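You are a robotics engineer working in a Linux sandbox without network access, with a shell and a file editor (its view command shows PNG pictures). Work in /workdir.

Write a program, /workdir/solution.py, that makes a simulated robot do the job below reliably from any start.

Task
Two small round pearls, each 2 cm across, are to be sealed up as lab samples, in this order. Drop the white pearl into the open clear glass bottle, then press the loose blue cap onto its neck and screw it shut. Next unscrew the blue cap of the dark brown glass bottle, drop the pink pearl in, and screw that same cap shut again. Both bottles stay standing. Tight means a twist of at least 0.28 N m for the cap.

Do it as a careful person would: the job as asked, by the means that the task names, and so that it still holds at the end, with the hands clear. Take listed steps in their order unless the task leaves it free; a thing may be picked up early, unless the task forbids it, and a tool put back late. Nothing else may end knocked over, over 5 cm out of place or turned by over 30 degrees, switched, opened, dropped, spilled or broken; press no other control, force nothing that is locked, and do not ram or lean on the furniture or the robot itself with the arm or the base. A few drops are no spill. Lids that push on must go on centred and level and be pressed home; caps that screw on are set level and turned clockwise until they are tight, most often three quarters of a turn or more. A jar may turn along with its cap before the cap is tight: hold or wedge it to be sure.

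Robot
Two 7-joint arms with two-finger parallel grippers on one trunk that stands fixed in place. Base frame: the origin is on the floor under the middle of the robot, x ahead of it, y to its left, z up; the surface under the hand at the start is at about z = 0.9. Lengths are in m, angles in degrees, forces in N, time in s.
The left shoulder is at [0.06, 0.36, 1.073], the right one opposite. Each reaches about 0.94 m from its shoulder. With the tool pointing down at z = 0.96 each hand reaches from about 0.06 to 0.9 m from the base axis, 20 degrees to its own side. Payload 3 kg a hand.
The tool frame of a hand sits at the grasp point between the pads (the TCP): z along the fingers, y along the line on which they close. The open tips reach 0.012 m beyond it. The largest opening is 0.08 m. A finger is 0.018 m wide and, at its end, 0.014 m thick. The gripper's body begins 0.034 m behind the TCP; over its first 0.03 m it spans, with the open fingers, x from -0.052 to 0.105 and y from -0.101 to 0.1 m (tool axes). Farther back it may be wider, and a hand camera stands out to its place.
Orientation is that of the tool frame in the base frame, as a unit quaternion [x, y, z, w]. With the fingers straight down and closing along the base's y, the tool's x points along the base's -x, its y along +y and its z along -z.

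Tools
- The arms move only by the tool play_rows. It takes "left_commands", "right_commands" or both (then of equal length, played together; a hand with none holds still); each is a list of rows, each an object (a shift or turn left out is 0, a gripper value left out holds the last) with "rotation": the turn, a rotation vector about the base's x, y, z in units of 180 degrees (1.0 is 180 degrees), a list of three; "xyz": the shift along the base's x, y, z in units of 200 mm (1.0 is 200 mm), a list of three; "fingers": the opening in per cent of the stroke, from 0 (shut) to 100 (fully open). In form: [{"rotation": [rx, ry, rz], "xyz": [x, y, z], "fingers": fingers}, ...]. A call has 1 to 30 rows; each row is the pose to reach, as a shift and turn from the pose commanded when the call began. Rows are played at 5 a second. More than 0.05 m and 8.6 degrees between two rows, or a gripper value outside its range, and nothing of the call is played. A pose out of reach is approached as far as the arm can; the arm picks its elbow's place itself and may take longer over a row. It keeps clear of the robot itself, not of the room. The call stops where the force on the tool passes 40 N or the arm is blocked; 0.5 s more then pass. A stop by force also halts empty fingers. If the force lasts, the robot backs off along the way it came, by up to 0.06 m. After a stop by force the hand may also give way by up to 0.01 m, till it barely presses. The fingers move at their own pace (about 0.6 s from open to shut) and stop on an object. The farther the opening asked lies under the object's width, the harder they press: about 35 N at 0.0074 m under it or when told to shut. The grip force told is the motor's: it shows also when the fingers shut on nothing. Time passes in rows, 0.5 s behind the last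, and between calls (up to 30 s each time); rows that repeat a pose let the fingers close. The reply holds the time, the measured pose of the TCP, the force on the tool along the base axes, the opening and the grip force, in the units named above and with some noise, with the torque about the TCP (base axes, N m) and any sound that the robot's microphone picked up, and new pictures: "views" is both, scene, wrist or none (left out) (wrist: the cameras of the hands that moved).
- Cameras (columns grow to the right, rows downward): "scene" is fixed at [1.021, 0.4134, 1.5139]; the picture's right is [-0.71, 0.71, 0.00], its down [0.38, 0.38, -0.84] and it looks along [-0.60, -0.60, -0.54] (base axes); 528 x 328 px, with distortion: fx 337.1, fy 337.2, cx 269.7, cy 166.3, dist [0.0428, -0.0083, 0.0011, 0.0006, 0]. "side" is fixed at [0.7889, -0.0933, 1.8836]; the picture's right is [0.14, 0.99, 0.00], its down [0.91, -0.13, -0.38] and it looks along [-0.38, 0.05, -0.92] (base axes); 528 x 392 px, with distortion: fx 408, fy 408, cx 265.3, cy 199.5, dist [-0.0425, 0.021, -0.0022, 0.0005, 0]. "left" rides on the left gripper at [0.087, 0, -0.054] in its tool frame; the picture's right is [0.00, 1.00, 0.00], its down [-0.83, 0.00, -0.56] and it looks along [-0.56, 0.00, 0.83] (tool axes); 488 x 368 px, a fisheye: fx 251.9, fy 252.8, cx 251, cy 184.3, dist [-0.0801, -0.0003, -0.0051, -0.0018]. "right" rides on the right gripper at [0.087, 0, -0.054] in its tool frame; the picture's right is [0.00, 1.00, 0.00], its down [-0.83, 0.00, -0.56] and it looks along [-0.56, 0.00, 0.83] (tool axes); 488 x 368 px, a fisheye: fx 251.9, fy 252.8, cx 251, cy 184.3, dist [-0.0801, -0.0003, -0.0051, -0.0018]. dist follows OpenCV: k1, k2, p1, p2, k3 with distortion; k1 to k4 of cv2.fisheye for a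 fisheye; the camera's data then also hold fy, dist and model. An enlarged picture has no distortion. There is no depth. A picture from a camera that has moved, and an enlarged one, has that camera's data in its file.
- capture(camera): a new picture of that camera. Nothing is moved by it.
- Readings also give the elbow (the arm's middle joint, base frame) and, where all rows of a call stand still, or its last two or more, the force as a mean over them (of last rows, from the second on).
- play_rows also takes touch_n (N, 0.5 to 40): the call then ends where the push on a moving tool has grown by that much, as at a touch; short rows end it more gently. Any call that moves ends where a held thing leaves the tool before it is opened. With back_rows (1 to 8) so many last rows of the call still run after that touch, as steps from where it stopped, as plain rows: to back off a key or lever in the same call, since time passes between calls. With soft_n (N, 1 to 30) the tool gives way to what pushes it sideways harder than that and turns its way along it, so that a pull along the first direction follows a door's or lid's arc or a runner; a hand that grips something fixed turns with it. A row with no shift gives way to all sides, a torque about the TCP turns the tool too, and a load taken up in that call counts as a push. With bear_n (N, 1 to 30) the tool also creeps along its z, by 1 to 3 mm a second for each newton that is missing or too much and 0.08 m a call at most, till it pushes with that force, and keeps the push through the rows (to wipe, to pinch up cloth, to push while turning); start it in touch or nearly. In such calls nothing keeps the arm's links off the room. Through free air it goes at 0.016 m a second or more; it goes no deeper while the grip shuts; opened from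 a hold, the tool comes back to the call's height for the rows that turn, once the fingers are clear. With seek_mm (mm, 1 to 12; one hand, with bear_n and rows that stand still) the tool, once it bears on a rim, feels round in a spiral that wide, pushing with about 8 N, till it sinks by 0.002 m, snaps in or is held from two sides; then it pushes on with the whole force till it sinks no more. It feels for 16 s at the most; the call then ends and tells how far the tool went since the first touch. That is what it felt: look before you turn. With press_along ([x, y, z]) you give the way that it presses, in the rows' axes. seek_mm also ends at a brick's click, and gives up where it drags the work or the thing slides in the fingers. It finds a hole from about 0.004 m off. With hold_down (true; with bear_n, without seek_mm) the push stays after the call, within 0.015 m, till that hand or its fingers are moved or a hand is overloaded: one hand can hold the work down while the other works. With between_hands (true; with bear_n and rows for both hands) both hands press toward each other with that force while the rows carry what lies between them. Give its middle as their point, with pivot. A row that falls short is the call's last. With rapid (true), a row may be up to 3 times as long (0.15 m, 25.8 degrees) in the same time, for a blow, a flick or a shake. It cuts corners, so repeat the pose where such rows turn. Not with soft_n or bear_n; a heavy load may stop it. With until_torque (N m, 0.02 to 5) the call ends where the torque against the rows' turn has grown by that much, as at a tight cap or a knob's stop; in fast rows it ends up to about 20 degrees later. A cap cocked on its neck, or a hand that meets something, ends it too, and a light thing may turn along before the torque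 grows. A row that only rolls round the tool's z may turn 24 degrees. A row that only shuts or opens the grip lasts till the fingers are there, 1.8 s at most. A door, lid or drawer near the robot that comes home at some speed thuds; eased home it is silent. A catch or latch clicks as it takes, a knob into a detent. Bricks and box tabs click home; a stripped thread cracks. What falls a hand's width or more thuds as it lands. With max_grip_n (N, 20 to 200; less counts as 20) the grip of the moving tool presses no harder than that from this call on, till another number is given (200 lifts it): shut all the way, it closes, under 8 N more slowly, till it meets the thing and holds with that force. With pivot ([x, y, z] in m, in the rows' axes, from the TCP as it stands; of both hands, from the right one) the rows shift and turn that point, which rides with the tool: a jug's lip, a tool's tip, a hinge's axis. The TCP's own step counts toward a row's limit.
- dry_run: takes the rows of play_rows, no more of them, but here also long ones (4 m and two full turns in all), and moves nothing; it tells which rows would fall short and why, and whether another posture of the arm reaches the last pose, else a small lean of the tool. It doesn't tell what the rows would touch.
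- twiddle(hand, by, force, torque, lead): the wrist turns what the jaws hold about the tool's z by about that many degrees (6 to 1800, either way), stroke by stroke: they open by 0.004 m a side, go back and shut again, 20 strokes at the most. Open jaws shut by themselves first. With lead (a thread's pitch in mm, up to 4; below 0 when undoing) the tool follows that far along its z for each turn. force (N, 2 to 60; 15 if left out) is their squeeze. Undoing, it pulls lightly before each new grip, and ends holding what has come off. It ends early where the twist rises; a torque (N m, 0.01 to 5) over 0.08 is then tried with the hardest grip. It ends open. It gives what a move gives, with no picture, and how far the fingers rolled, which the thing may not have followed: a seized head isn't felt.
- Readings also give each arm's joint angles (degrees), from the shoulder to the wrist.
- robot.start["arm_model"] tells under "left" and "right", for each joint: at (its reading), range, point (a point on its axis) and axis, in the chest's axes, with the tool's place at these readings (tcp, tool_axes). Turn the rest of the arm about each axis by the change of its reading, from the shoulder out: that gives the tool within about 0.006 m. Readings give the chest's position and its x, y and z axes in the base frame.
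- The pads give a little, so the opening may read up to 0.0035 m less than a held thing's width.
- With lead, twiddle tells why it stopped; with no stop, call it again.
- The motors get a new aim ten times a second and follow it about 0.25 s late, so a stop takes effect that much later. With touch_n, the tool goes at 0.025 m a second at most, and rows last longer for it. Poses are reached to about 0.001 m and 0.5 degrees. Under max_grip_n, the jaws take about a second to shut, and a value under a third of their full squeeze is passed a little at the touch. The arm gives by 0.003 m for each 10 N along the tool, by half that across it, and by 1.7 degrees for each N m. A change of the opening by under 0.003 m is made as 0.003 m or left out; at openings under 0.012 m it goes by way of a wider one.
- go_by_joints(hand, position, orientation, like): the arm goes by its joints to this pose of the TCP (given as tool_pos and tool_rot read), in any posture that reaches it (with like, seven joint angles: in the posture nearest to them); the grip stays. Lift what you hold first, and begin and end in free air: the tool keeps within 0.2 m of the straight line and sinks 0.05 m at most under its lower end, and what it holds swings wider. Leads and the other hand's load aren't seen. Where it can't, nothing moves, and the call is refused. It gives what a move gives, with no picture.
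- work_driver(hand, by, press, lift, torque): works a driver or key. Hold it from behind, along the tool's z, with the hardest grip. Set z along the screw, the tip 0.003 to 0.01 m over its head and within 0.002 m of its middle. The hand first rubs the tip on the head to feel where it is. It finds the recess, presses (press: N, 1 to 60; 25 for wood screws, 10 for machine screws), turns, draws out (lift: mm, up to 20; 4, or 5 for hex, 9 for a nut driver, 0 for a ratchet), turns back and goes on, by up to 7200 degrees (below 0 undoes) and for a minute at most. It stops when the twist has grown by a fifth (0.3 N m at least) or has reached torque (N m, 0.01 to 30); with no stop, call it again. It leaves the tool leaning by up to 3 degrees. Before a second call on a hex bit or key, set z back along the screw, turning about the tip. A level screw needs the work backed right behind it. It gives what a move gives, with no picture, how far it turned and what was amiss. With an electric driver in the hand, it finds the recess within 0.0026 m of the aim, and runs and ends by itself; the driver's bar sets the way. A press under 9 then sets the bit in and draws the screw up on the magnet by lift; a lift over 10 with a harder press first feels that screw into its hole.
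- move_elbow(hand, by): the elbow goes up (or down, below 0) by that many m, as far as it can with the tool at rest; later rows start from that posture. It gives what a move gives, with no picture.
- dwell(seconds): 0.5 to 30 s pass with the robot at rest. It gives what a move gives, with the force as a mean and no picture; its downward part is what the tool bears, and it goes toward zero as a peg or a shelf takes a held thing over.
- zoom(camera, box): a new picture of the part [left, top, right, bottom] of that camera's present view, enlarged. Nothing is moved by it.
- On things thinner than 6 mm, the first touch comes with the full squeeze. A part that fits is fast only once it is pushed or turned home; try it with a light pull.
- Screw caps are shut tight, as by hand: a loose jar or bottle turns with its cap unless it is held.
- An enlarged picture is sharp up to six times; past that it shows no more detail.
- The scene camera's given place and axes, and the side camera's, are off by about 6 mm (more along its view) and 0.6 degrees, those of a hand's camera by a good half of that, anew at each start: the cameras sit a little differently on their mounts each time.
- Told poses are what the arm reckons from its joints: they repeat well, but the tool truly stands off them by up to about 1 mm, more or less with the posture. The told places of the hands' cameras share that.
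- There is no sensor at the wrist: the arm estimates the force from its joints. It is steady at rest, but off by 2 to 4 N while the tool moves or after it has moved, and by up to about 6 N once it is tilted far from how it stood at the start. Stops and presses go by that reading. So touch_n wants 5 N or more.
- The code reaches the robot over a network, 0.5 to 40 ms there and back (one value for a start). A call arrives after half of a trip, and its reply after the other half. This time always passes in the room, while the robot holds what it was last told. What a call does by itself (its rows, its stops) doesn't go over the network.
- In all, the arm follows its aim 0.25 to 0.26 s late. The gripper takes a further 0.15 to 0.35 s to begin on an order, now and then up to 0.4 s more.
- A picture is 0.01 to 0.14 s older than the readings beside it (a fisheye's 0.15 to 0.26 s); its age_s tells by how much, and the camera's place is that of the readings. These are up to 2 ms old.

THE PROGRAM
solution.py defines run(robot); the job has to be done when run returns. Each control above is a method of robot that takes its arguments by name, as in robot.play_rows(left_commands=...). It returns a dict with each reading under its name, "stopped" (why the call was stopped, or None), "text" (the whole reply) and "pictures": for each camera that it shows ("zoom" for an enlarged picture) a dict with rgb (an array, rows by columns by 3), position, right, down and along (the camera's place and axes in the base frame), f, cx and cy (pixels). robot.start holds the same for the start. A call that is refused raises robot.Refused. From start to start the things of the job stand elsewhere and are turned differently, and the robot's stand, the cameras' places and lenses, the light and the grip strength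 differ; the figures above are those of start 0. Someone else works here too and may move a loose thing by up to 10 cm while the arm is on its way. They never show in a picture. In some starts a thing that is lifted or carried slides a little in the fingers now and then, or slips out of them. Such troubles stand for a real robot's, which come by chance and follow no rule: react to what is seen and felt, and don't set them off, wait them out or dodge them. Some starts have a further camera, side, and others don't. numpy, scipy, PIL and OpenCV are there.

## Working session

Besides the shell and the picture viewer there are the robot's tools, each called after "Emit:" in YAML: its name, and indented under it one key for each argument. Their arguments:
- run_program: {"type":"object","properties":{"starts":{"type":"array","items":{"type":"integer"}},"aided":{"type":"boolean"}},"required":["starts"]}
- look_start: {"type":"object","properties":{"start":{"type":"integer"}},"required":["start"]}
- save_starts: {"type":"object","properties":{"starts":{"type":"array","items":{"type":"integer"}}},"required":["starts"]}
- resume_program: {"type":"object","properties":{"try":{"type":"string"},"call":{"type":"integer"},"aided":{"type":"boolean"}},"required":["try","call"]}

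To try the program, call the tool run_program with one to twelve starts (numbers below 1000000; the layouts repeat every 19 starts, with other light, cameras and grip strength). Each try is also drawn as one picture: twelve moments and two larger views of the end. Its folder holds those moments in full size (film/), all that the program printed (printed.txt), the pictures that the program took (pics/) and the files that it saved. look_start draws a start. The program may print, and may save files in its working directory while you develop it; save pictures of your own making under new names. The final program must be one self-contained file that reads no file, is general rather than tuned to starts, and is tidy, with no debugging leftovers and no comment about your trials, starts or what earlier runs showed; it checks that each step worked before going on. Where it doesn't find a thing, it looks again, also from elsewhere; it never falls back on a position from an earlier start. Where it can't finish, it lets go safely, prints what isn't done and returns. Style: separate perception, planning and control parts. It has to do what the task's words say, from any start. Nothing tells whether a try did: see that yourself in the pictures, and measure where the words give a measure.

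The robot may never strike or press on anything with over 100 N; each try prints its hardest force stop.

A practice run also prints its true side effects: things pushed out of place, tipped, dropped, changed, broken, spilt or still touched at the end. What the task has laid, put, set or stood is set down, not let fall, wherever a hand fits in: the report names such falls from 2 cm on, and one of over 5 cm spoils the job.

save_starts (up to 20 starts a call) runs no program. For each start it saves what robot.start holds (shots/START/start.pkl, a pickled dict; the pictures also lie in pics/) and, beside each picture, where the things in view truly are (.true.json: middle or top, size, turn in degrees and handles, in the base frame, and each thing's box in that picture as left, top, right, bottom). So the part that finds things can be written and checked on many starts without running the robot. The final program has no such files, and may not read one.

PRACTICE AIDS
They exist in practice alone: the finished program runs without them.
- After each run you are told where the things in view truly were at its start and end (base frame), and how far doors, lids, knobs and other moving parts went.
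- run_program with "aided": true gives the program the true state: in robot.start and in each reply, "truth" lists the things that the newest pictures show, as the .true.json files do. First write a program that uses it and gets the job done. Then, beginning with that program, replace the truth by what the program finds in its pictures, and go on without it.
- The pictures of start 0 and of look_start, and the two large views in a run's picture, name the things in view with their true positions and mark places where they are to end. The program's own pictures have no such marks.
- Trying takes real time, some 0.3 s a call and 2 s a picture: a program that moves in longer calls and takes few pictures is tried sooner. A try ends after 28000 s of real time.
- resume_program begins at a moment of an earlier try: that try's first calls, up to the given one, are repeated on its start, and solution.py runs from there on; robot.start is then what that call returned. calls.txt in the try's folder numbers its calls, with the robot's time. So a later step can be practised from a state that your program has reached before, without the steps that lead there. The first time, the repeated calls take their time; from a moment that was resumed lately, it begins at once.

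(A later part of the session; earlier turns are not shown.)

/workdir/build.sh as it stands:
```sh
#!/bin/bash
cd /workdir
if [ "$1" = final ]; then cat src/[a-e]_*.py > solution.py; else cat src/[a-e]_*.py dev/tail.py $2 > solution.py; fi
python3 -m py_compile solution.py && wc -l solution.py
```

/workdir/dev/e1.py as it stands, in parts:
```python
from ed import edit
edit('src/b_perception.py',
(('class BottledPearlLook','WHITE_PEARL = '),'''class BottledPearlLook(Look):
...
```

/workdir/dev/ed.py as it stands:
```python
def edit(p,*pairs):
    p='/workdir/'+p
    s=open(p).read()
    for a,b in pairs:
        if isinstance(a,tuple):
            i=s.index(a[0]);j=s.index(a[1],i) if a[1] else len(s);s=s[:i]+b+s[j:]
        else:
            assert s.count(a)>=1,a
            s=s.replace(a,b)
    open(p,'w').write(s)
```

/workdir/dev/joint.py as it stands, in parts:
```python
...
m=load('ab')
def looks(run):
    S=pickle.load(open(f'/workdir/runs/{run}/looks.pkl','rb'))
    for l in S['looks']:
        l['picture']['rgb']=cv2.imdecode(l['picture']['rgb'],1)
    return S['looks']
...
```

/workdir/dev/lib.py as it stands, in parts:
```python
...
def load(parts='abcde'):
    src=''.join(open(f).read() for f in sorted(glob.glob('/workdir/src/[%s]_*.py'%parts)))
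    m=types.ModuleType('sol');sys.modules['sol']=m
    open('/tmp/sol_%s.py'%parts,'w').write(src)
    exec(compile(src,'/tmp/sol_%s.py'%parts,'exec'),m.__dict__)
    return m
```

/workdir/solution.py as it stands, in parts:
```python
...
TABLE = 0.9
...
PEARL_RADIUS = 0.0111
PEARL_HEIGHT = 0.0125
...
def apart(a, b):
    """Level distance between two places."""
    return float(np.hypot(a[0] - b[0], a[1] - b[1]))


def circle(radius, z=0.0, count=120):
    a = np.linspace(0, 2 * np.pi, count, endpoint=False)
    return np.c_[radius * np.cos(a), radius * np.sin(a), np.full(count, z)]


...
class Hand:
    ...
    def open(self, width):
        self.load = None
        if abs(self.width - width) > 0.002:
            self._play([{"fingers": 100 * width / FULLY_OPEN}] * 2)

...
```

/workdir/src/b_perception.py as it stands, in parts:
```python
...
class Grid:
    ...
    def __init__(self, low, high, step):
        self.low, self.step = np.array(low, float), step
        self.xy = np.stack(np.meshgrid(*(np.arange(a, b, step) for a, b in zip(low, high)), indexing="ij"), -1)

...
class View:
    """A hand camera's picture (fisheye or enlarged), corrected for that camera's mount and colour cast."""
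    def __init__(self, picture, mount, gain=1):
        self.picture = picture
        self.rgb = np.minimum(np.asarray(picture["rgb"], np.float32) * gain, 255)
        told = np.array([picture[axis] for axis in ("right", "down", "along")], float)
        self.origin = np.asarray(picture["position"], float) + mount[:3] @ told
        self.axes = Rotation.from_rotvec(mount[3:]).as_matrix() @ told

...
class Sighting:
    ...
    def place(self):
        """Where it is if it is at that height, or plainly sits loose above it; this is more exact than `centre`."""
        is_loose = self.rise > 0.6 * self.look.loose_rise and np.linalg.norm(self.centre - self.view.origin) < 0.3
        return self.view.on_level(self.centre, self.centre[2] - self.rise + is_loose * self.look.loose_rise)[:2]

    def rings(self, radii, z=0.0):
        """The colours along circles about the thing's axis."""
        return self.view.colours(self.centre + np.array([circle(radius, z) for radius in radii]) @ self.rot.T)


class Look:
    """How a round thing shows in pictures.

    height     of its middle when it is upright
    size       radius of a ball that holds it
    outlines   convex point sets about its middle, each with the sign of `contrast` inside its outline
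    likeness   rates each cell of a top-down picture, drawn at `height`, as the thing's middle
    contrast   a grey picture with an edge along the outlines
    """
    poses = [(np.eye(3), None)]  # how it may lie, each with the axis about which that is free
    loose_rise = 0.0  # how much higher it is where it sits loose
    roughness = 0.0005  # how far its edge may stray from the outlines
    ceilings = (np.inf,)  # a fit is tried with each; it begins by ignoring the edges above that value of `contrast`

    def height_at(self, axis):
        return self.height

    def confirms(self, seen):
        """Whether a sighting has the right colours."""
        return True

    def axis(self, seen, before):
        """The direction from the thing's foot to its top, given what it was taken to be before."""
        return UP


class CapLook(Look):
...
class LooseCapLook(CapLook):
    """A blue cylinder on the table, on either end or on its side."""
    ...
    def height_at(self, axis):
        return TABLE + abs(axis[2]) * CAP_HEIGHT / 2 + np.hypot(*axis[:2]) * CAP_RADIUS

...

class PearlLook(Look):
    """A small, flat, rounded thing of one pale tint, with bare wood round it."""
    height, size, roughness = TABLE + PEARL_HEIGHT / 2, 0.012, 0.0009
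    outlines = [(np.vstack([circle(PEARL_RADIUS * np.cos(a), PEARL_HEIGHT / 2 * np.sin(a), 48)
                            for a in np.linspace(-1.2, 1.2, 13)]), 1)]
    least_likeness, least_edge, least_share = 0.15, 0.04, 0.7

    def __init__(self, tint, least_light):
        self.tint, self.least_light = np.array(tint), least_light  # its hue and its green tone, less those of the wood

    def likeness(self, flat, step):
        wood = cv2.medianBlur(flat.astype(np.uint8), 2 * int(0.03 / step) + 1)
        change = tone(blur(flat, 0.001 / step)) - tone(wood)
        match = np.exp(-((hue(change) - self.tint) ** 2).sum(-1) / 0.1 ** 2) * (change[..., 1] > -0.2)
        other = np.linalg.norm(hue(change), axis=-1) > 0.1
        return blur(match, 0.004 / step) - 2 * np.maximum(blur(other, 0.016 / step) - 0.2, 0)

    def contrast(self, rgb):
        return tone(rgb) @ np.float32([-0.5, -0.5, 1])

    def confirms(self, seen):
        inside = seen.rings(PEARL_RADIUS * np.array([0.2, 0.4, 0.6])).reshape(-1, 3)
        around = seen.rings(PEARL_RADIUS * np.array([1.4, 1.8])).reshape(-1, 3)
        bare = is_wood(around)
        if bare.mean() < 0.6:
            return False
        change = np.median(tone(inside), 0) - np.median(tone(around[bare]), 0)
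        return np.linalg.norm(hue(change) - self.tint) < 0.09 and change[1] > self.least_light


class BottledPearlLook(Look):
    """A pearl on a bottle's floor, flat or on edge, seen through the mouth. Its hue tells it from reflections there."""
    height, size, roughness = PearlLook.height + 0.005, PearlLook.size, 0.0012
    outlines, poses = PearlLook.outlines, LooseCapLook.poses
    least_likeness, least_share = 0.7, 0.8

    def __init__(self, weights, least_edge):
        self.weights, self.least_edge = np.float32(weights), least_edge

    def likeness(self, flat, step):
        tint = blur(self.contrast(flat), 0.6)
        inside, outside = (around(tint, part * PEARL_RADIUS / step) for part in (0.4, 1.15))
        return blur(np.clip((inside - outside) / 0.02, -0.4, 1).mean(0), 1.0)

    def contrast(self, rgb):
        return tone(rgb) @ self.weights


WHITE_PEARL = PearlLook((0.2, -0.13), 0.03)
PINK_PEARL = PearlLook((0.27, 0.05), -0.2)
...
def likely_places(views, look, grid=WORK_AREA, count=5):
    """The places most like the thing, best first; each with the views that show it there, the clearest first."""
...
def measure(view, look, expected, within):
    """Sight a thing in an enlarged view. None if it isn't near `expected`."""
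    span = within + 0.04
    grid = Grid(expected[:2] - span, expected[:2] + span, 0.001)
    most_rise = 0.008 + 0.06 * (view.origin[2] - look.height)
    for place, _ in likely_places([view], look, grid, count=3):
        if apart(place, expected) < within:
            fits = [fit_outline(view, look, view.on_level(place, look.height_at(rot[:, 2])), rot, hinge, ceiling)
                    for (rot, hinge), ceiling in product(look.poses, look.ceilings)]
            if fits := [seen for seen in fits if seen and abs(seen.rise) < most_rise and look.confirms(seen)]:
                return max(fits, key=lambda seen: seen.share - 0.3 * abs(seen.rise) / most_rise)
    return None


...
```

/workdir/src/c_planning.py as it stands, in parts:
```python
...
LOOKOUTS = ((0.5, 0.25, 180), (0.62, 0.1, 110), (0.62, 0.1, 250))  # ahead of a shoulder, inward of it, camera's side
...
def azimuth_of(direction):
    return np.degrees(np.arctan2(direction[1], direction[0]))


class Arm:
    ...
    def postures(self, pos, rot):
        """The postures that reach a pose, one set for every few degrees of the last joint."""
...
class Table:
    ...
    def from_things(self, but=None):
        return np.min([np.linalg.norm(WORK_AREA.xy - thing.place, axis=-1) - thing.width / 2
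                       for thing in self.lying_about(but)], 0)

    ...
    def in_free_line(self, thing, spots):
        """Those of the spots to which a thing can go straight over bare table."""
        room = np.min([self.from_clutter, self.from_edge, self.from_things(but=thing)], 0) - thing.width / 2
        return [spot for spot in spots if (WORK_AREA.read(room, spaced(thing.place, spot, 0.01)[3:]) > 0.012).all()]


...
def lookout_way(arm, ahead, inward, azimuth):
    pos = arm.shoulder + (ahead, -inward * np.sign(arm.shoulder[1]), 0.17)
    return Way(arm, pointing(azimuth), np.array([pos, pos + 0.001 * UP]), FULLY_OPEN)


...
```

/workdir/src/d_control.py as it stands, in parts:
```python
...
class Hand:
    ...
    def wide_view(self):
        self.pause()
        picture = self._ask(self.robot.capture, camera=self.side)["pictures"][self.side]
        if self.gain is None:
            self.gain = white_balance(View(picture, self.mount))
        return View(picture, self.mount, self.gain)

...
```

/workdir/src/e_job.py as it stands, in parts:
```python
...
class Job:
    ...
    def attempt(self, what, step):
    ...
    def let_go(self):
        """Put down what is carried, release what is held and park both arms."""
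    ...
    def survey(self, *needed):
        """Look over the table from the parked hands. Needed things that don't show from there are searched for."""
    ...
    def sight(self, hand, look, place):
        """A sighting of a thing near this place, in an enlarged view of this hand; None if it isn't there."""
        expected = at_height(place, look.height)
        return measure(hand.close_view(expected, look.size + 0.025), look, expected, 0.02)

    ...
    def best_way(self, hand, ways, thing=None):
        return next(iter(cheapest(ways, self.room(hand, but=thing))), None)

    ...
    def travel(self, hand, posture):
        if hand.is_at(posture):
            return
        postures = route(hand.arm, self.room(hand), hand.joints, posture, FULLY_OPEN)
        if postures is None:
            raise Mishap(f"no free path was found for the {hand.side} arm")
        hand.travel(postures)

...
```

View /workdir/view/miss.png

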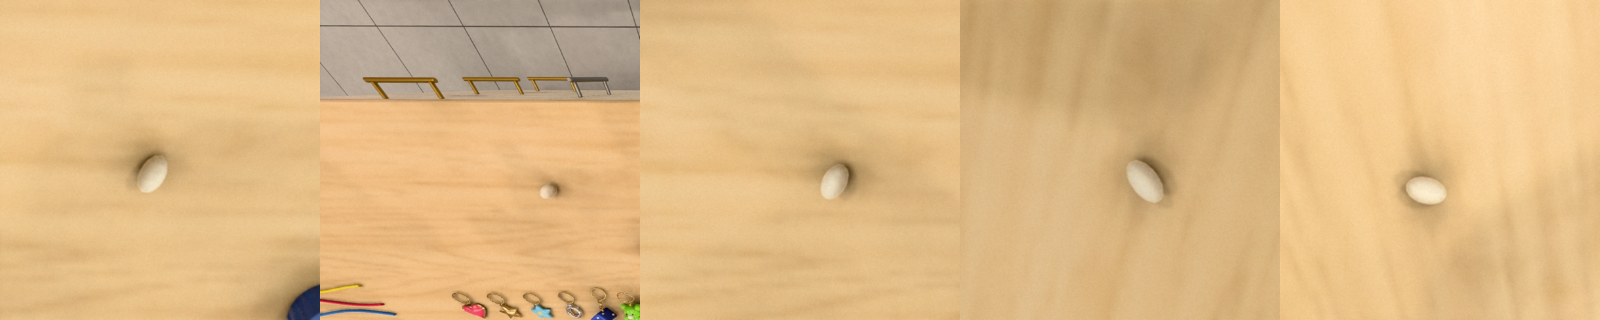

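```bash
cd /workdir/dev; cat t4.py | head -20; PYTHONPATH=. python3 - <<'E'
from ed import edit
edit('src/b_perception.py',
(("class PearlLook(Look)","    def __init__(self, tint"),
'''class PearlLook(Look):
    """A small, flat, rounded thing of one pale tint, with bare wood round it. After a fall it may stand on edge."""
    height, size, roughness = TABLE + PEARL_HEIGHT / 2, 0.012, 0.0009
    outlines = [(np.vstack([circle(PEARL_RADIUS * np.cos(a), PEARL_HEIGHT / 2 * np.sin(a), 48)
                            for a in np.linspace(-1.2, 1.2, 13)]), 1)]
    poses, upright_bonus = LooseCapLook.poses, 0.2
    least_likeness, least_edge, least_share = 0.15, 0.04, 0.7

'''),
("""    def confirms(self, seen):
        inside = seen.rings(PEARL_RADIUS * np.array([0.2, 0.4, 0.6])).reshape(-1, 3)
        around = seen.rings(PEARL_RADIUS * np.array([1.4, 1.8])).reshape(-1, 3)
""","""    def height_at(self, axis):
        return self.height if axis[2] > 0.5 else TABLE + PEARL_RADIUS

    def axis(self, seen, before):
        line = seen.rot[:, 2]
        return line if line[2] > 0.5 or line @ before > 0 else -line

    def confirms(self, seen):
        level = replace(seen, rot=np.eye(3))
        inside = level.rings(PEARL_RADIUS * np.array([0.2, 0.4, 0.6])).reshape(-1, 3)
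        around = level.rings(PEARL_RADIUS * np.array([1.4, 1.8])).reshape(-1, 3)
"""),
("""    loose_rise = 0.0  # how much""","""    upright_bonus = 0.0  # by this share of the outline the first of them is preferred
    loose_rise = 0.0  # how much"""),
("""                return max(fits, key=lambda seen: seen.share - 0.3 * abs(seen.rise) / most_rise)""",
"""                return max(fits, key=lambda seen: (seen.share + look.upright_bonus * seen.rot[2, 2]
                                                   - 0.3 * abs(seen.rise) / most_rise))"""),
("outlines, poses = PearlLook.outlines, LooseCapLook.poses","outlines, poses = PearlLook.outlines, PearlLook.poses"))
edit('src/c_planning.py',
("""        \"\"\"Those of the spots to which a thing can go straight over bare table.\"\"\"
        room = np.min([self.from_clutter, self.from_edge, self.from_things(but=thing)], 0) - thing.width / 2
""","""        \"\"\"Those of the spots on the table to which a thing can go straight without meeting anything.\"\"\"
        room = np.minimum(self.from_clutter, self.from_things(but=thing)) - thing.width / 2
"""))
E
cat > pe.py <<'E'
import sys,glob,pickle,cv2,numpy as np,collections
sys.path.insert(0,'/workdir')
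import solution as m
from multiprocessing import Pool
def view(l):
    p=dict(l['picture']); p['rgb']=cv2.imdecode(p['rgb'],1)
    v=m.View(p,np.zeros(6),l['gain']); v.origin,v.axes=l['origin'],l['axes']; return v
LK={'white':m.WHITE_PEARL,'pink':m.PINK_PEARL}
def one(f):
    out=[];done=set()
    for l in pickle.load(open(f,'rb'))['looks']:
        if l['look'] not in LK: continue
        key=(l['look'],tuple(l['origin'].round(2)),tuple(l['expected'].round(2)))
        if key in done: continue
        done.add(key)
        v=view(l); s=m.measure(v,LK[l['look']],l['expected'],0.02); t=l['truth']
        there=t is not None and m.apart(t['centre'],l['expected'])<0.02
        r=np.linalg.norm(v.origin-l['expected'])
        edge=there and t['tilt'] in range(60,120)
        if edge or (s is None)!=(l['found'] is None) or (s and s.rot[2,2]<0.5):
            out.append('%s %d %s r%.2f there %s edge %s before %s now %s'%(f.split('/')[-2],l['call'],l['look'],r,there,edge,l['found'] is not None, s and '%s sh %.2f rise %.1f az %.0f err %s'%(s.place.round(3),s.share,1000*s.rise,m.azimuth_of(s.rot[:,2])%180 if s.rot[2,2]<0.5 else -1,there and (1000*(s.place-t['centre'][:2])).round(1))))
    return len(done),out
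if __name__=='__main__':
  with Pool(4) as p:
    R=p.map(one,[f for g in sys.argv[1:] for f in sorted(glob.glob('/workdir/runs/%s*/looks.pkl'%g))])
  print(sum(r[0] for r in R))
  for r in R:
    for o in r[1]: print(o)
E
cd ..; ./build.sh final; timeout 560 python3 dev/pe.py 036 039 041 042
```

```text
import sys,cv2,numpy as np,glob,pickle
sys.path.insert(0,'/workdir/dev');sys.path.insert(0,'/workdir')
from joint import looks,m
def view(l,deg=None,seed=0):
    p=dict(l['picture'])
    if deg:
        gain,bl,noise=deg;rng=np.random.default_rng(seed)
        x=p['rgb'].astype(np.float32)*gain
        if bl: x=cv2.GaussianBlur(x,(0,0),bl)
        p['rgb']=np.clip(x+rng.normal(size=x.shape)*noise,0,255).round()
    v=m.View(p,np.zeros(6),l.get('gain',1));v.origin,v.axes=l['origin'],l['axes'];return v
if __name__=='__main__':
  B=m.BOTTLED_PEARL
  for run in sys.argv[1:]:
    for l in looks(run):
        if l['look'].startswith('inside'):
            for deg in (None,(0.6,1.5,4),(1.15,0,2)):
                v=view(l,deg);e=m.at_height(l['expected'],B.height)
                g=m.Grid(e[:2]-0.06,e[:2]+0.06,0.001);lk=B.likeness(v.colours(g.points(B.height)),0.001)
                c=[(round(1000*m.apart(p,e)),round(float(g.read(lk,p)),2)) for p,_ in m.likely_places([v],B,g,5)]
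1783 solution.py
692
036_start43 493 pink r0.49 there False edge False before False now [ 0.835 -0.147] sh 0.78 rise 21.5 az 123 err False
036_start80 451 pink r0.47 there False edge False before False now [ 0.834 -0.143] sh 0.71 rise -0.6 az 119 err False
042_start214 125 white r0.53 there True edge True before False now [ 0.609 -0.295] sh 0.89 rise -4.6 az 61 err [ 0.4 -2. ]
042_start214 131 white r0.59 there True edge True before False now [ 0.61  -0.292] sh 0.86 rise -16.3 az 54 err [1.5 0.8]
042_start214 142 white r0.46 there True edge True before False now [ 0.608 -0.294] sh 1.00 rise 0.0 az 54 err [-0.8 -1.2]
042_start214 161 white r0.41 there True edge True before False now [ 0.608 -0.293] sh 1.00 rise -8.4 az 56 err [-1.3  0.3]
042_start214 179 white r0.40 there True edge True before False now [ 0.61  -0.293] sh 1.00 rise -14.8 az 58 err [1.  0.3]
042_start214 309 white r0.53 there True edge True before False now [ 0.609 -0.295] sh 0.93 rise -4.2 az 62 err [ 0.1 -1.9]
042_start214 358 white r0.41 there True edge True before False now [ 0.607 -0.293] sh 1.00 rise -10.2 az 56 err [-1.6  0.2]
042_start214 554 white r0.41 there True edge True before False now [ 0.608 -0.293] sh 1.00 rise -7.6 az 56 err [-1.5  0.5]
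042_start214 913 white r0.87 there True edge True before False now None
```

```bash
cd /workdir; cat > dev/x_neg.py <<'E'
def _main(robot):
    job=Job(robot)
    job.let_go()
    job.attempt("prep",job.prepare)
    job.survey()
    def scan(views):
        for look in (WHITE_PEARL,PINK_PEARL):
            for place,clearest in likely_places(list(views),look,count=8):
                for view in clearest[:1]:
                    job.sight(views[view],look,place)
    scan({h.wide_view():h for h in job.hands})
    for lookout,hand in product(LOOKOUTS,job.hands):
        if way:=job.best_way(hand,[lookout_way(hand.arm,*lookout)]):
            job.travel(hand,way.postures[0]); scan({hand.wide_view():hand}); job.travel(hand,hand.arm.rest)
E
./build.sh dev dev/x_neg.py
```

```text
1900 solution.py
```

Emit:
run_program:
  starts: [38,40,41,42,45,46,49,51,53,54,55,56]
  aided: true

```text
start 38: the program ran to its end; ended at 110 s after 156 calls; force stops 0; side effects: none; picture: runs/043_start38/film.png
truly, at the start (base frame, m): coin pearl middle [0.678, -0.248, 0.906], turned -150.0 degrees; lab bottle middle [0.639, -0.084, 0.968], turned 58.0 degrees; lab bottle middle [0.545, 0.092, 0.968], turned 141.0 degrees; coin pearl middle [0.747, 0.054, 0.906], turned 135.0 degrees; lab bottle top [0.545, 0.092, 0.905], turned 141.0 degrees; cap middle [0.545, 0.092, 1.029], turned 141.0 degrees
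truly, at the end (base frame, m): coin pearl middle [0.678, -0.248, 0.906], turned -150.0 degrees; lab bottle top [0.639, -0.084, 0.905], turned 58.0 degrees; lab bottle middle [0.639, -0.084, 0.968], turned 58.0 degrees; lab bottle middle [0.545, 0.092, 0.968], turned 141.0 degrees; coin pearl middle [0.747, 0.054, 0.906], turned 135.0 degrees; lab bottle top [0.545, 0.092, 0.905], turned 141.0 degrees; cap middle [0.545, 0.092, 1.029], turned 141.0 degrees
truly, parts that move: flat-nose pliers moving handle turns from 0 (shut) to 30 (open) degrees: 5 at the start, 5 to 5 on the way, 5 at the end; round-nose pliers moving handle turns from 0 (shut) to 30 (open) degrees: 5 at the start, 5 to 5 on the way, 5 at the end
calls 156 robot time 109.7 real 272

start 40: the program ran to its end; ended at 106 s after 156 calls; force stops 0; side effects: none; picture: runs/043_start40/film.png
truly, at the start (base frame, m): coin pearl middle [0.626, -0.377, 0.906], turned -141.0 degrees; lab bottle top [0.585, -0.212, 0.905], turned 98.0 degrees; lab bottle middle [0.585, -0.212, 0.968], turned 98.0 degrees; lab bottle middle [0.608, -0.009, 0.968], turned -160.0 degrees; coin pearl middle [0.798, 0.313, 0.906], turned -51.0 degrees; lab bottle top [0.608, -0.009, 0.905], turned -160.0 degrees; cap middle [0.608, -0.009, 1.029], turned -160.0 degrees; cap middle [0.71, -0.32, 0.913], turned 90.0 degrees
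truly, at the end (base frame, m): coin pearl middle [0.626, -0.377, 0.906], turned -141.0 degrees; lab bottle top [0.585, -0.212, 0.905], turned 98.0 degrees; lab bottle middle [0.585, -0.212, 0.968], turned 98.0 degrees; lab bottle middle [0.608, -0.009, 0.968], turned -160.0 degrees; coin pearl middle [0.798, 0.313, 0.906], turned -51.0 degrees; lab bottle top [0.608, -0.009, 0.905], turned -160.0 degrees
truly, parts that move: flat-nose pliers moving handle turns from 0 (shut) to 30 (open) degrees: 5 at the start, 5 to 5 on the way, 5 at the end; round-nose pliers moving handle turns from 0 (shut) to 30 (open) degrees: 5 at the start, 5 to 5 on the way, 5 at the end
calls 156 robot time 105.5 real 258

start 41: the program ran to its end; ended at 109 s after 155 calls; force stops 0; side effects: none; picture: runs/043_start41/film.png
truly, at the start (base frame, m): coin pearl middle [0.605, -0.115, 0.906], turned 148.0 degrees; lab bottle top [0.569, -0.324, 0.905], turned 48.0 degrees; lab bottle middle [0.569, -0.324, 0.968], turned 48.0 degrees; lab bottle middle [0.625, 0.354, 0.968], turned -88.0 degrees; coin pearl middle [0.651, 0.25, 0.906], turned 90.0 degrees; lab bottle top [0.625, 0.354, 0.905], turned -88.0 degrees; cap middle [0.625, 0.354, 1.029], turned -88.0 degrees; cap middle [0.71, -0.22, 0.913], turned 90.0 degrees
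truly, at the end (base frame, m): coin pearl middle [0.605, -0.115, 0.906], turned 148.0 degrees; lab bottle top [0.569, -0.324, 0.905], turned 48.0 degrees; lab bottle middle [0.569, -0.324, 0.968], turned 48.0 degrees; lab bottle middle [0.625, 0.354, 0.968], turned -88.0 degrees; coin pearl middle [0.651, 0.25, 0.906], turned 90.0 degrees; lab bottle top [0.625, 0.354, 0.905], turned -88.0 degrees; cap middle [0.625, 0.354, 1.029], turned -88.0 degrees
truly, parts that move: round-nose pliers moving handle turns from 0 (shut) to 30 (open) degrees: 5 at the start, 5 to 5 on the way, 5 at the end; flat-nose pliers moving handle turns from 0 (shut) to 30 (open) degrees: 5 at the start, 5 to 5 on the way, 5 at the end
calls 155 robot time 108.6 real 269

start 42: the program ran to its end; ended at 105 s after 153 calls; force stops 0; side effects: none; picture: runs/043_start42/film.png
truly, at the start (base frame, m): coin pearl middle [0.599, -0.108, 0.906], turned 122.0 degrees; lab bottle top [0.572, 0.087, 0.905], turned -51.0 degrees; lab bottle middle [0.572, 0.087, 0.968], turned -51.0 degrees; lab bottle middle [0.62, 0.343, 0.968], turned 110.0 degrees; coin pearl middle [0.873, 0.126, 0.906], turned -68.0 degrees; lab bottle top [0.62, 0.343, 0.905], turned 110.0 degrees; cap middle [0.62, 0.343, 1.029], turned 110.0 degrees; cap middle [0.71, -0.17, 0.913], turned 90.0 degrees
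truly, at the end (base frame, m): coin pearl middle [0.599, -0.108, 0.906], turned 122.0 degrees; lab bottle top [0.572, 0.087, 0.905], turned -51.0 degrees; lab bottle middle [0.572, 0.087, 0.968], turned -51.0 degrees; lab bottle middle [0.62, 0.343, 0.968], turned 110.0 degrees; coin pearl middle [0.873, 0.126, 0.906], turned -68.0 degrees; lab bottle top [0.62, 0.343, 0.905], turned 110.0 degrees; cap middle [0.62, 0.343, 1.029], turned 110.0 degrees
truly, parts that move: round-nose pliers moving handle turns from 0 (shut) to 30 (open) degrees: 5 at the start, 5 to 5 on the way, 5 at the end; flat-nose pliers moving handle turns from 0 (shut) to 30 (open) degrees: 5 at the start, 5 to 5 on the way, 5 at the end
calls 153 robot time 104.7 real 261

start 45: the program ran to its end; ended at 107 s after 154 calls; force stops 0; side effects: none; picture: runs/043_start45/film.png
truly, at the start (base frame, m): coin pearl middle [0.623, 0.078, 0.906], turned 122.0 degrees; lab bottle top [0.745, -0.047, 0.905], turned 161.0 degrees; lab bottle middle [0.745, -0.047, 0.968], turned 161.0 degrees; lab bottle middle [0.722, 0.098, 0.968], turned -66.0 degrees; coin pearl middle [0.816, 0.395, 0.906], turned 158.0 degrees; cap middle [0.722, 0.098, 1.029], turned -66.0 degrees
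truly, at the end (base frame, m): coin pearl middle [0.623, 0.078, 0.906], turned 122.0 degrees; lab bottle top [0.745, -0.047, 0.905], turned 161.0 degrees; lab bottle middle [0.745, -0.047, 0.968], turned 161.0 degrees; lab bottle middle [0.722, 0.098, 0.968], turned -66.0 degrees; coin pearl middle [0.816, 0.395, 0.906], turned 158.0 degrees; lab bottle top [0.722, 0.098, 0.905], turned -66.0 degrees
truly, parts that move: flat-nose pliers moving handle turns from 0 (shut) to 30 (open) degrees: 5 at the start, 5 to 5 on the way, 5 at the end; round-nose pliers moving handle turns from 0 (shut) to 30 (open) degrees: 5 at the start, 5 to 5 on the way, 5 at the end
calls 154 robot time 107.4 real 265

start 46: the program ran to its end; ended at 102 s after 153 calls; force stops 0; side effects: none; picture: runs/043_start46/film.png
truly, at the start (base frame, m): coin pearl middle [0.52, -0.216, 0.906], turned 121.0 degrees; lab bottle top [0.663, -0.046, 0.905], turned 12.0 degrees; lab bottle middle [0.663, -0.046, 0.968], turned 12.0 degrees; lab bottle middle [0.573, 0.186, 0.968], turned -65.0 degrees; coin pearl middle [0.826, 0.383, 0.906], turned 172.0 degrees; lab bottle top [0.573, 0.186, 0.905], turned -65.0 degrees; cap middle [0.573, 0.186, 1.029], turned -65.0 degrees; cap middle [0.71, -0.17, 0.913], turned 90.0 degrees
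truly, at the end (base frame, m): coin pearl middle [0.52, -0.216, 0.906], turned 121.0 degrees; lab bottle top [0.663, -0.046, 0.905], turned 12.0 degrees; lab bottle middle [0.663, -0.046, 0.968], turned 12.0 degrees; lab bottle middle [0.573, 0.186, 0.968], turned -65.0 degrees; coin pearl middle [0.826, 0.383, 0.906], turned 172.0 degrees; lab bottle top [0.573, 0.186, 0.905], turned -65.0 degrees; cap middle [0.573, 0.186, 1.029], turned -65.0 degrees
truly, parts that move: flat-nose pliers moving handle turns from 0 (shut) to 30 (open) degrees: 5 at the start, 5 to 5 on the way, 5 at the end; round-nose pliers moving handle turns from 0 (shut) to 30 (open) degrees: 5 at the start, 5 to 5 on the way, 5 at the end
calls 153 robot time 102.0 real 260

start 49: the program ran to its end; ended at 107 s after 150 calls; force stops 0; side effects: none; picture: runs/043_start49/film.png
truly, at the start (base frame, m): coin pearl middle [0.601, -0.006, 0.906], turned -175.0 degrees; lab bottle top [0.714, -0.072, 0.905], turned 77.0 degrees; lab bottle middle [0.714, -0.072, 0.968], turned 77.0 degrees; lab bottle middle [0.604, 0.107, 0.968], turned 117.0 degrees; coin pearl middle [0.822, 0.38, 0.906], turned 70.0 degrees; cap middle [0.604, 0.107, 1.029], turned 117.0 degrees
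truly, at the end (base frame, m): coin pearl middle [0.601, -0.006, 0.906], turned -175.0 degrees; lab bottle top [0.714, -0.072, 0.905], turned 77.0 degrees; lab bottle middle [0.714, -0.072, 0.968], turned 77.0 degrees; lab bottle middle [0.604, 0.107, 0.968], turned 117.0 degrees; coin pearl middle [0.822, 0.38, 0.906], turned 70.0 degrees; lab bottle top [0.604, 0.107, 0.905], turned 117.0 degrees; cap middle [0.604, 0.107, 1.029], turned 117.0 degrees
truly, parts that move: flat-nose pliers moving handle turns from 0 (shut) to 30 (open) degrees: 5 at the start, 5 to 5 on the way, 5 at the end; round-nose pliers moving handle turns from 0 (shut) to 30 (open) degrees: 5 at the start, 5 to 5 on the way, 5 at the end
calls 150 robot time 107.1 real 256

start 51: the program ran to its end; ended at 102 s after 156 calls; force stops 0; side effects: none; picture: runs/043_start51/film.png
truly, at the start (base frame, m): coin pearl middle [0.551, -0.151, 0.906], turned 161.0 degrees; lab bottle top [0.55, -0.3, 0.905], turned 157.0 degrees; lab bottle middle [0.55, -0.3, 0.968], turned 157.0 degrees; lab bottle middle [0.622, -0.019, 0.968], turned 161.0 degrees; coin pearl middle [0.751, 0.354, 0.906], turned 70.0 degrees; lab bottle top [0.622, -0.019, 0.905], turned 161.0 degrees; cap middle [0.622, -0.019, 1.029], turned 161.0 degrees
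truly, at the end (base frame, m): coin pearl middle [0.551, -0.151, 0.906], turned 161.0 degrees; lab bottle middle [0.55, -0.3, 0.968], turned 157.0 degrees; lab bottle middle [0.622, -0.019, 0.968], turned 161.0 degrees; coin pearl middle [0.751, 0.354, 0.906], turned 70.0 degrees; lab bottle top [0.622, -0.019, 0.905], turned 161.0 degrees
truly, parts that move: flat-nose pliers moving handle turns from 0 (shut) to 30 (open) degrees: 5 at the start, 5 to 5 on the way, 5 at the end; round-nose pliers moving handle turns from 0 (shut) to 30 (open) degrees: 5 at the start, 5 to 5 on the way, 5 at the end
calls 156 robot time 102.4 real 266

start 53: the program ran to its end; ended at 106 s after 155 calls; force stops 0; side effects: none; picture: runs/043_start53/film.png
truly, at the start (base frame, m): coin pearl middle [0.621, -0.111, 0.906], turned 65.0 degrees; lab bottle top [0.538, 0.055, 0.905], turned -116.0 degrees; lab bottle middle [0.538, 0.055, 0.968], turned -116.0 degrees; lab bottle middle [0.577, 0.192, 0.968], turned -126.0 degrees; coin pearl middle [0.743, 0.52, 0.906], turned 143.0 degrees; lab bottle top [0.577, 0.192, 0.905], turned -126.0 degrees; cap middle [0.577, 0.192, 1.029], turned -126.0 degrees
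truly, at the end (base frame, m): coin pearl middle [0.621, -0.111, 0.906], turned 65.0 degrees; lab bottle top [0.538, 0.055, 0.905], turned -116.0 degrees; lab bottle middle [0.538, 0.055, 0.968], turned -116.0 degrees; lab bottle middle [0.577, 0.192, 0.968], turned -126.0 degrees; coin pearl middle [0.743, 0.52, 0.906], turned 143.0 degrees; cap middle [0.577, 0.192, 1.029], turned -126.0 degrees
truly, parts that move: flat-nose pliers moving handle turns from 0 (shut) to 30 (open) degrees: 5 at the start, 5 to 5 on the way, 5 at the end; round-nose pliers moving handle turns from 0 (shut) to 30 (open) degrees: 5 at the start, 5 to 5 on the way, 5 at the end
calls 155 robot time 106.0 real 269

start 54: the program ran to its end; ended at 107 s after 153 calls; force stops 0; side effects: none; picture: runs/043_start54/film.png
truly, at the start (base frame, m): coin pearl middle [0.543, -0.166, 0.906], turned -113.0 degrees; lab bottle top [0.623, 0.063, 0.905], turned -99.0 degrees; lab bottle middle [0.623, 0.063, 0.968], turned -99.0 degrees; lab bottle middle [0.687, -0.048, 0.968], turned 96.0 degrees; coin pearl middle [0.857, 0.392, 0.906], turned 134.0 degrees; lab bottle top [0.687, -0.048, 0.905], turned 96.0 degrees; cap middle [0.687, -0.048, 1.029], turned 96.0 degrees
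truly, at the end (base frame, m): coin pearl middle [0.543, -0.166, 0.906], turned -113.0 degrees; lab bottle top [0.623, 0.063, 0.905], turned -99.0 degrees; lab bottle middle [0.623, 0.063, 0.968], turned -99.0 degrees; lab bottle middle [0.687, -0.048, 0.968], turned 96.0 degrees; coin pearl middle [0.857, 0.392, 0.906], turned 134.0 degrees; lab bottle top [0.687, -0.048, 0.905], turned 96.0 degrees
truly, parts that move: flat-nose pliers moving handle turns from 0 (shut) to 30 (open) degrees: 5 at the start, 5 to 5 on the way, 5 at the end; round-nose pliers moving handle turns from 0 (shut) to 30 (open) degrees: 5 at the start, 5 to 5 on the way, 5 at the end
calls 153 robot time 106.5 real 261

start 55: the program ran to its end; ended at 107 s after 152 calls; force stops 0; side effects: none; picture: runs/043_start55/film.png
truly, at the start (base frame, m): coin pearl middle [0.566, -0.138, 0.906], turned 156.0 degrees; lab bottle top [0.581, -0.261, 0.905], turned -112.0 degrees; lab bottle middle [0.581, -0.261, 0.968], turned -112.0 degrees; lab bottle middle [0.575, 0.213, 0.968], turned -102.0 degrees; coin pearl middle [0.764, 0.327, 0.906], turned 114.0 degrees; lab bottle top [0.575, 0.213, 0.905], turned -102.0 degrees; cap middle [0.575, 0.213, 1.029], turned -102.0 degrees; cap middle [0.71, -0.22, 0.913], turned 90.0 degrees
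truly, at the end (base frame, m): coin pearl middle [0.566, -0.138, 0.906], turned 156.0 degrees; lab bottle middle [0.581, -0.261, 0.968], turned -112.0 degrees; lab bottle middle [0.575, 0.213, 0.968], turned -102.0 degrees; coin pearl middle [0.764, 0.327, 0.906], turned 114.0 degrees; lab bottle top [0.575, 0.213, 0.905], turned -102.0 degrees; cap middle [0.575, 0.213, 1.029], turned -102.0 degrees
truly, parts that move: round-nose pliers moving handle turns from 0 (shut) to 30 (open) degrees: 5 at the start, 5 to 5 on the way, 5 at the end; flat-nose pliers moving handle turns from 0 (shut) to 30 (open) degrees: 5 at the start, 5 to 5 on the way, 5 at the end
calls 152 robot time 106.7 real 269

start 56: the program ran to its end; ended at 108 s after 158 calls; force stops 0; side effects: none; picture: runs/043_start56/film.png
truly, at the start (base frame, m): coin pearl middle [0.719, -0.27, 0.906], turned -6.0 degrees; lab bottle top [0.742, -0.034, 0.905], turned -137.0 degrees; lab bottle middle [0.742, -0.034, 0.968], turned -137.0 degrees; lab bottle middle [0.639, 0.076, 0.968], turned 77.0 degrees; coin pearl middle [0.8, 0.485, 0.906], turned 116.0 degrees; lab bottle top [0.639, 0.076, 0.905], turned 77.0 degrees; cap middle [0.639, 0.076, 1.029], turned 77.0 degrees; cap middle [0.71, -0.22, 0.913], turned 90.0 degrees
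truly, at the end (base frame, m): coin pearl middle [0.719, -0.27, 0.906], turned -6.0 degrees; lab bottle top [0.742, -0.034, 0.905], turned -137.0 degrees; lab bottle middle [0.742, -0.034, 0.968], turned -137.0 degrees; lab bottle middle [0.639, 0.076, 0.968], turned 77.0 degrees; coin pearl middle [0.8, 0.485, 0.906], turned 116.0 degrees; lab bottle top [0.639, 0.076, 0.905], turned 77.0 degrees
truly, parts that move: flat-nose pliers moving handle turns from 0 (shut) to 30 (open) degrees: 5 at the start, 5 to 5 on the way, 5 at the end; round-nose pliers moving handle turns from 0 (shut) to 30 (open) degrees: 5 at the start, 5 to 5 on the way, 5 at the end
calls 158 robot time 108.1 real 264
```

```bash
cd /workdir; ls; ls runs | tail -20; cat dev/pe.py; wc -l src/*.py
```

```text
__pycache__
build.sh
dev
grid.py
log.txt
mont.py
old
pics
runs
shots
solution.py
src
start0
view
042_start213
042_start214
042_start215
042_start216
042_start217
042_start218
042_start219
042_start220
043_start38
043_start40
043_start41
043_start42
043_start45
043_start46
043_start49
043_start51
043_start53
043_start54
043_start55
043_start56
import sys,glob,pickle,cv2,numpy as np,collections
sys.path.insert(0,'/workdir')
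import solution as m
from multiprocessing import Pool
def view(l):
    p=dict(l['picture']); p['rgb']=cv2.imdecode(p['rgb'],1)
    v=m.View(p,np.zeros(6),l['gain']); v.origin,v.axes=l['origin'],l['axes']; return v
LK={'white':m.WHITE_PEARL,'pink':m.PINK_PEARL}
def one(f):
    out=[];done=set()
    for l in pickle.load(open(f,'rb'))['looks']:
        if l['look'] not in LK: continue
        key=(l['look'],tuple(l['origin'].round(2)),tuple(l['expected'].round(2)))
        if key in done: continue
        done.add(key)
        v=view(l); s=m.measure(v,LK[l['look']],l['expected'],0.02); t=l['truth']
        there=t is not None and m.apart(t['centre'],l['expected'])<0.02
        r=np.linalg.norm(v.origin-l['expected'])
        edge=there and t['tilt'] in range(60,120)
        if edge or (s is None)!=(l['found'] is None) or (s and s.rot[2,2]<0.5):
            out.append('%s %d %s r%.2f there %s edge %s before %s now %s'%(f.split('/')[-2],l['call'],l['look'],r,there,edge,l['found'] is not None, s and '%s sh %.2f rise %.1f az %.0f err %s'%(s.place.round(3),s.share,1000*s.rise,m.azimuth_of(s.rot[:,2])%180 if s.rot[2,2]<0.5 else -1,there and (1000*(s.place-t['centre'][:2])).round(1))))
    return len(done),out
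if __name__=='__main__':
  with Pool(4) as p:
    R=p.map(one,[f for g in sys.argv[1:] for f in sorted(glob.glob('/workdir/runs/%s*/looks.pkl'%g))])
  print(sum(r[0] for r in R))
  for r in R:
    for o in r[1]: print(o)
   68 src/a_head.py
  414 src/b_perception.py
  628 src/c_planning.py
  140 src/d_control.py
  533 src/e_job.py
 1783 total
```

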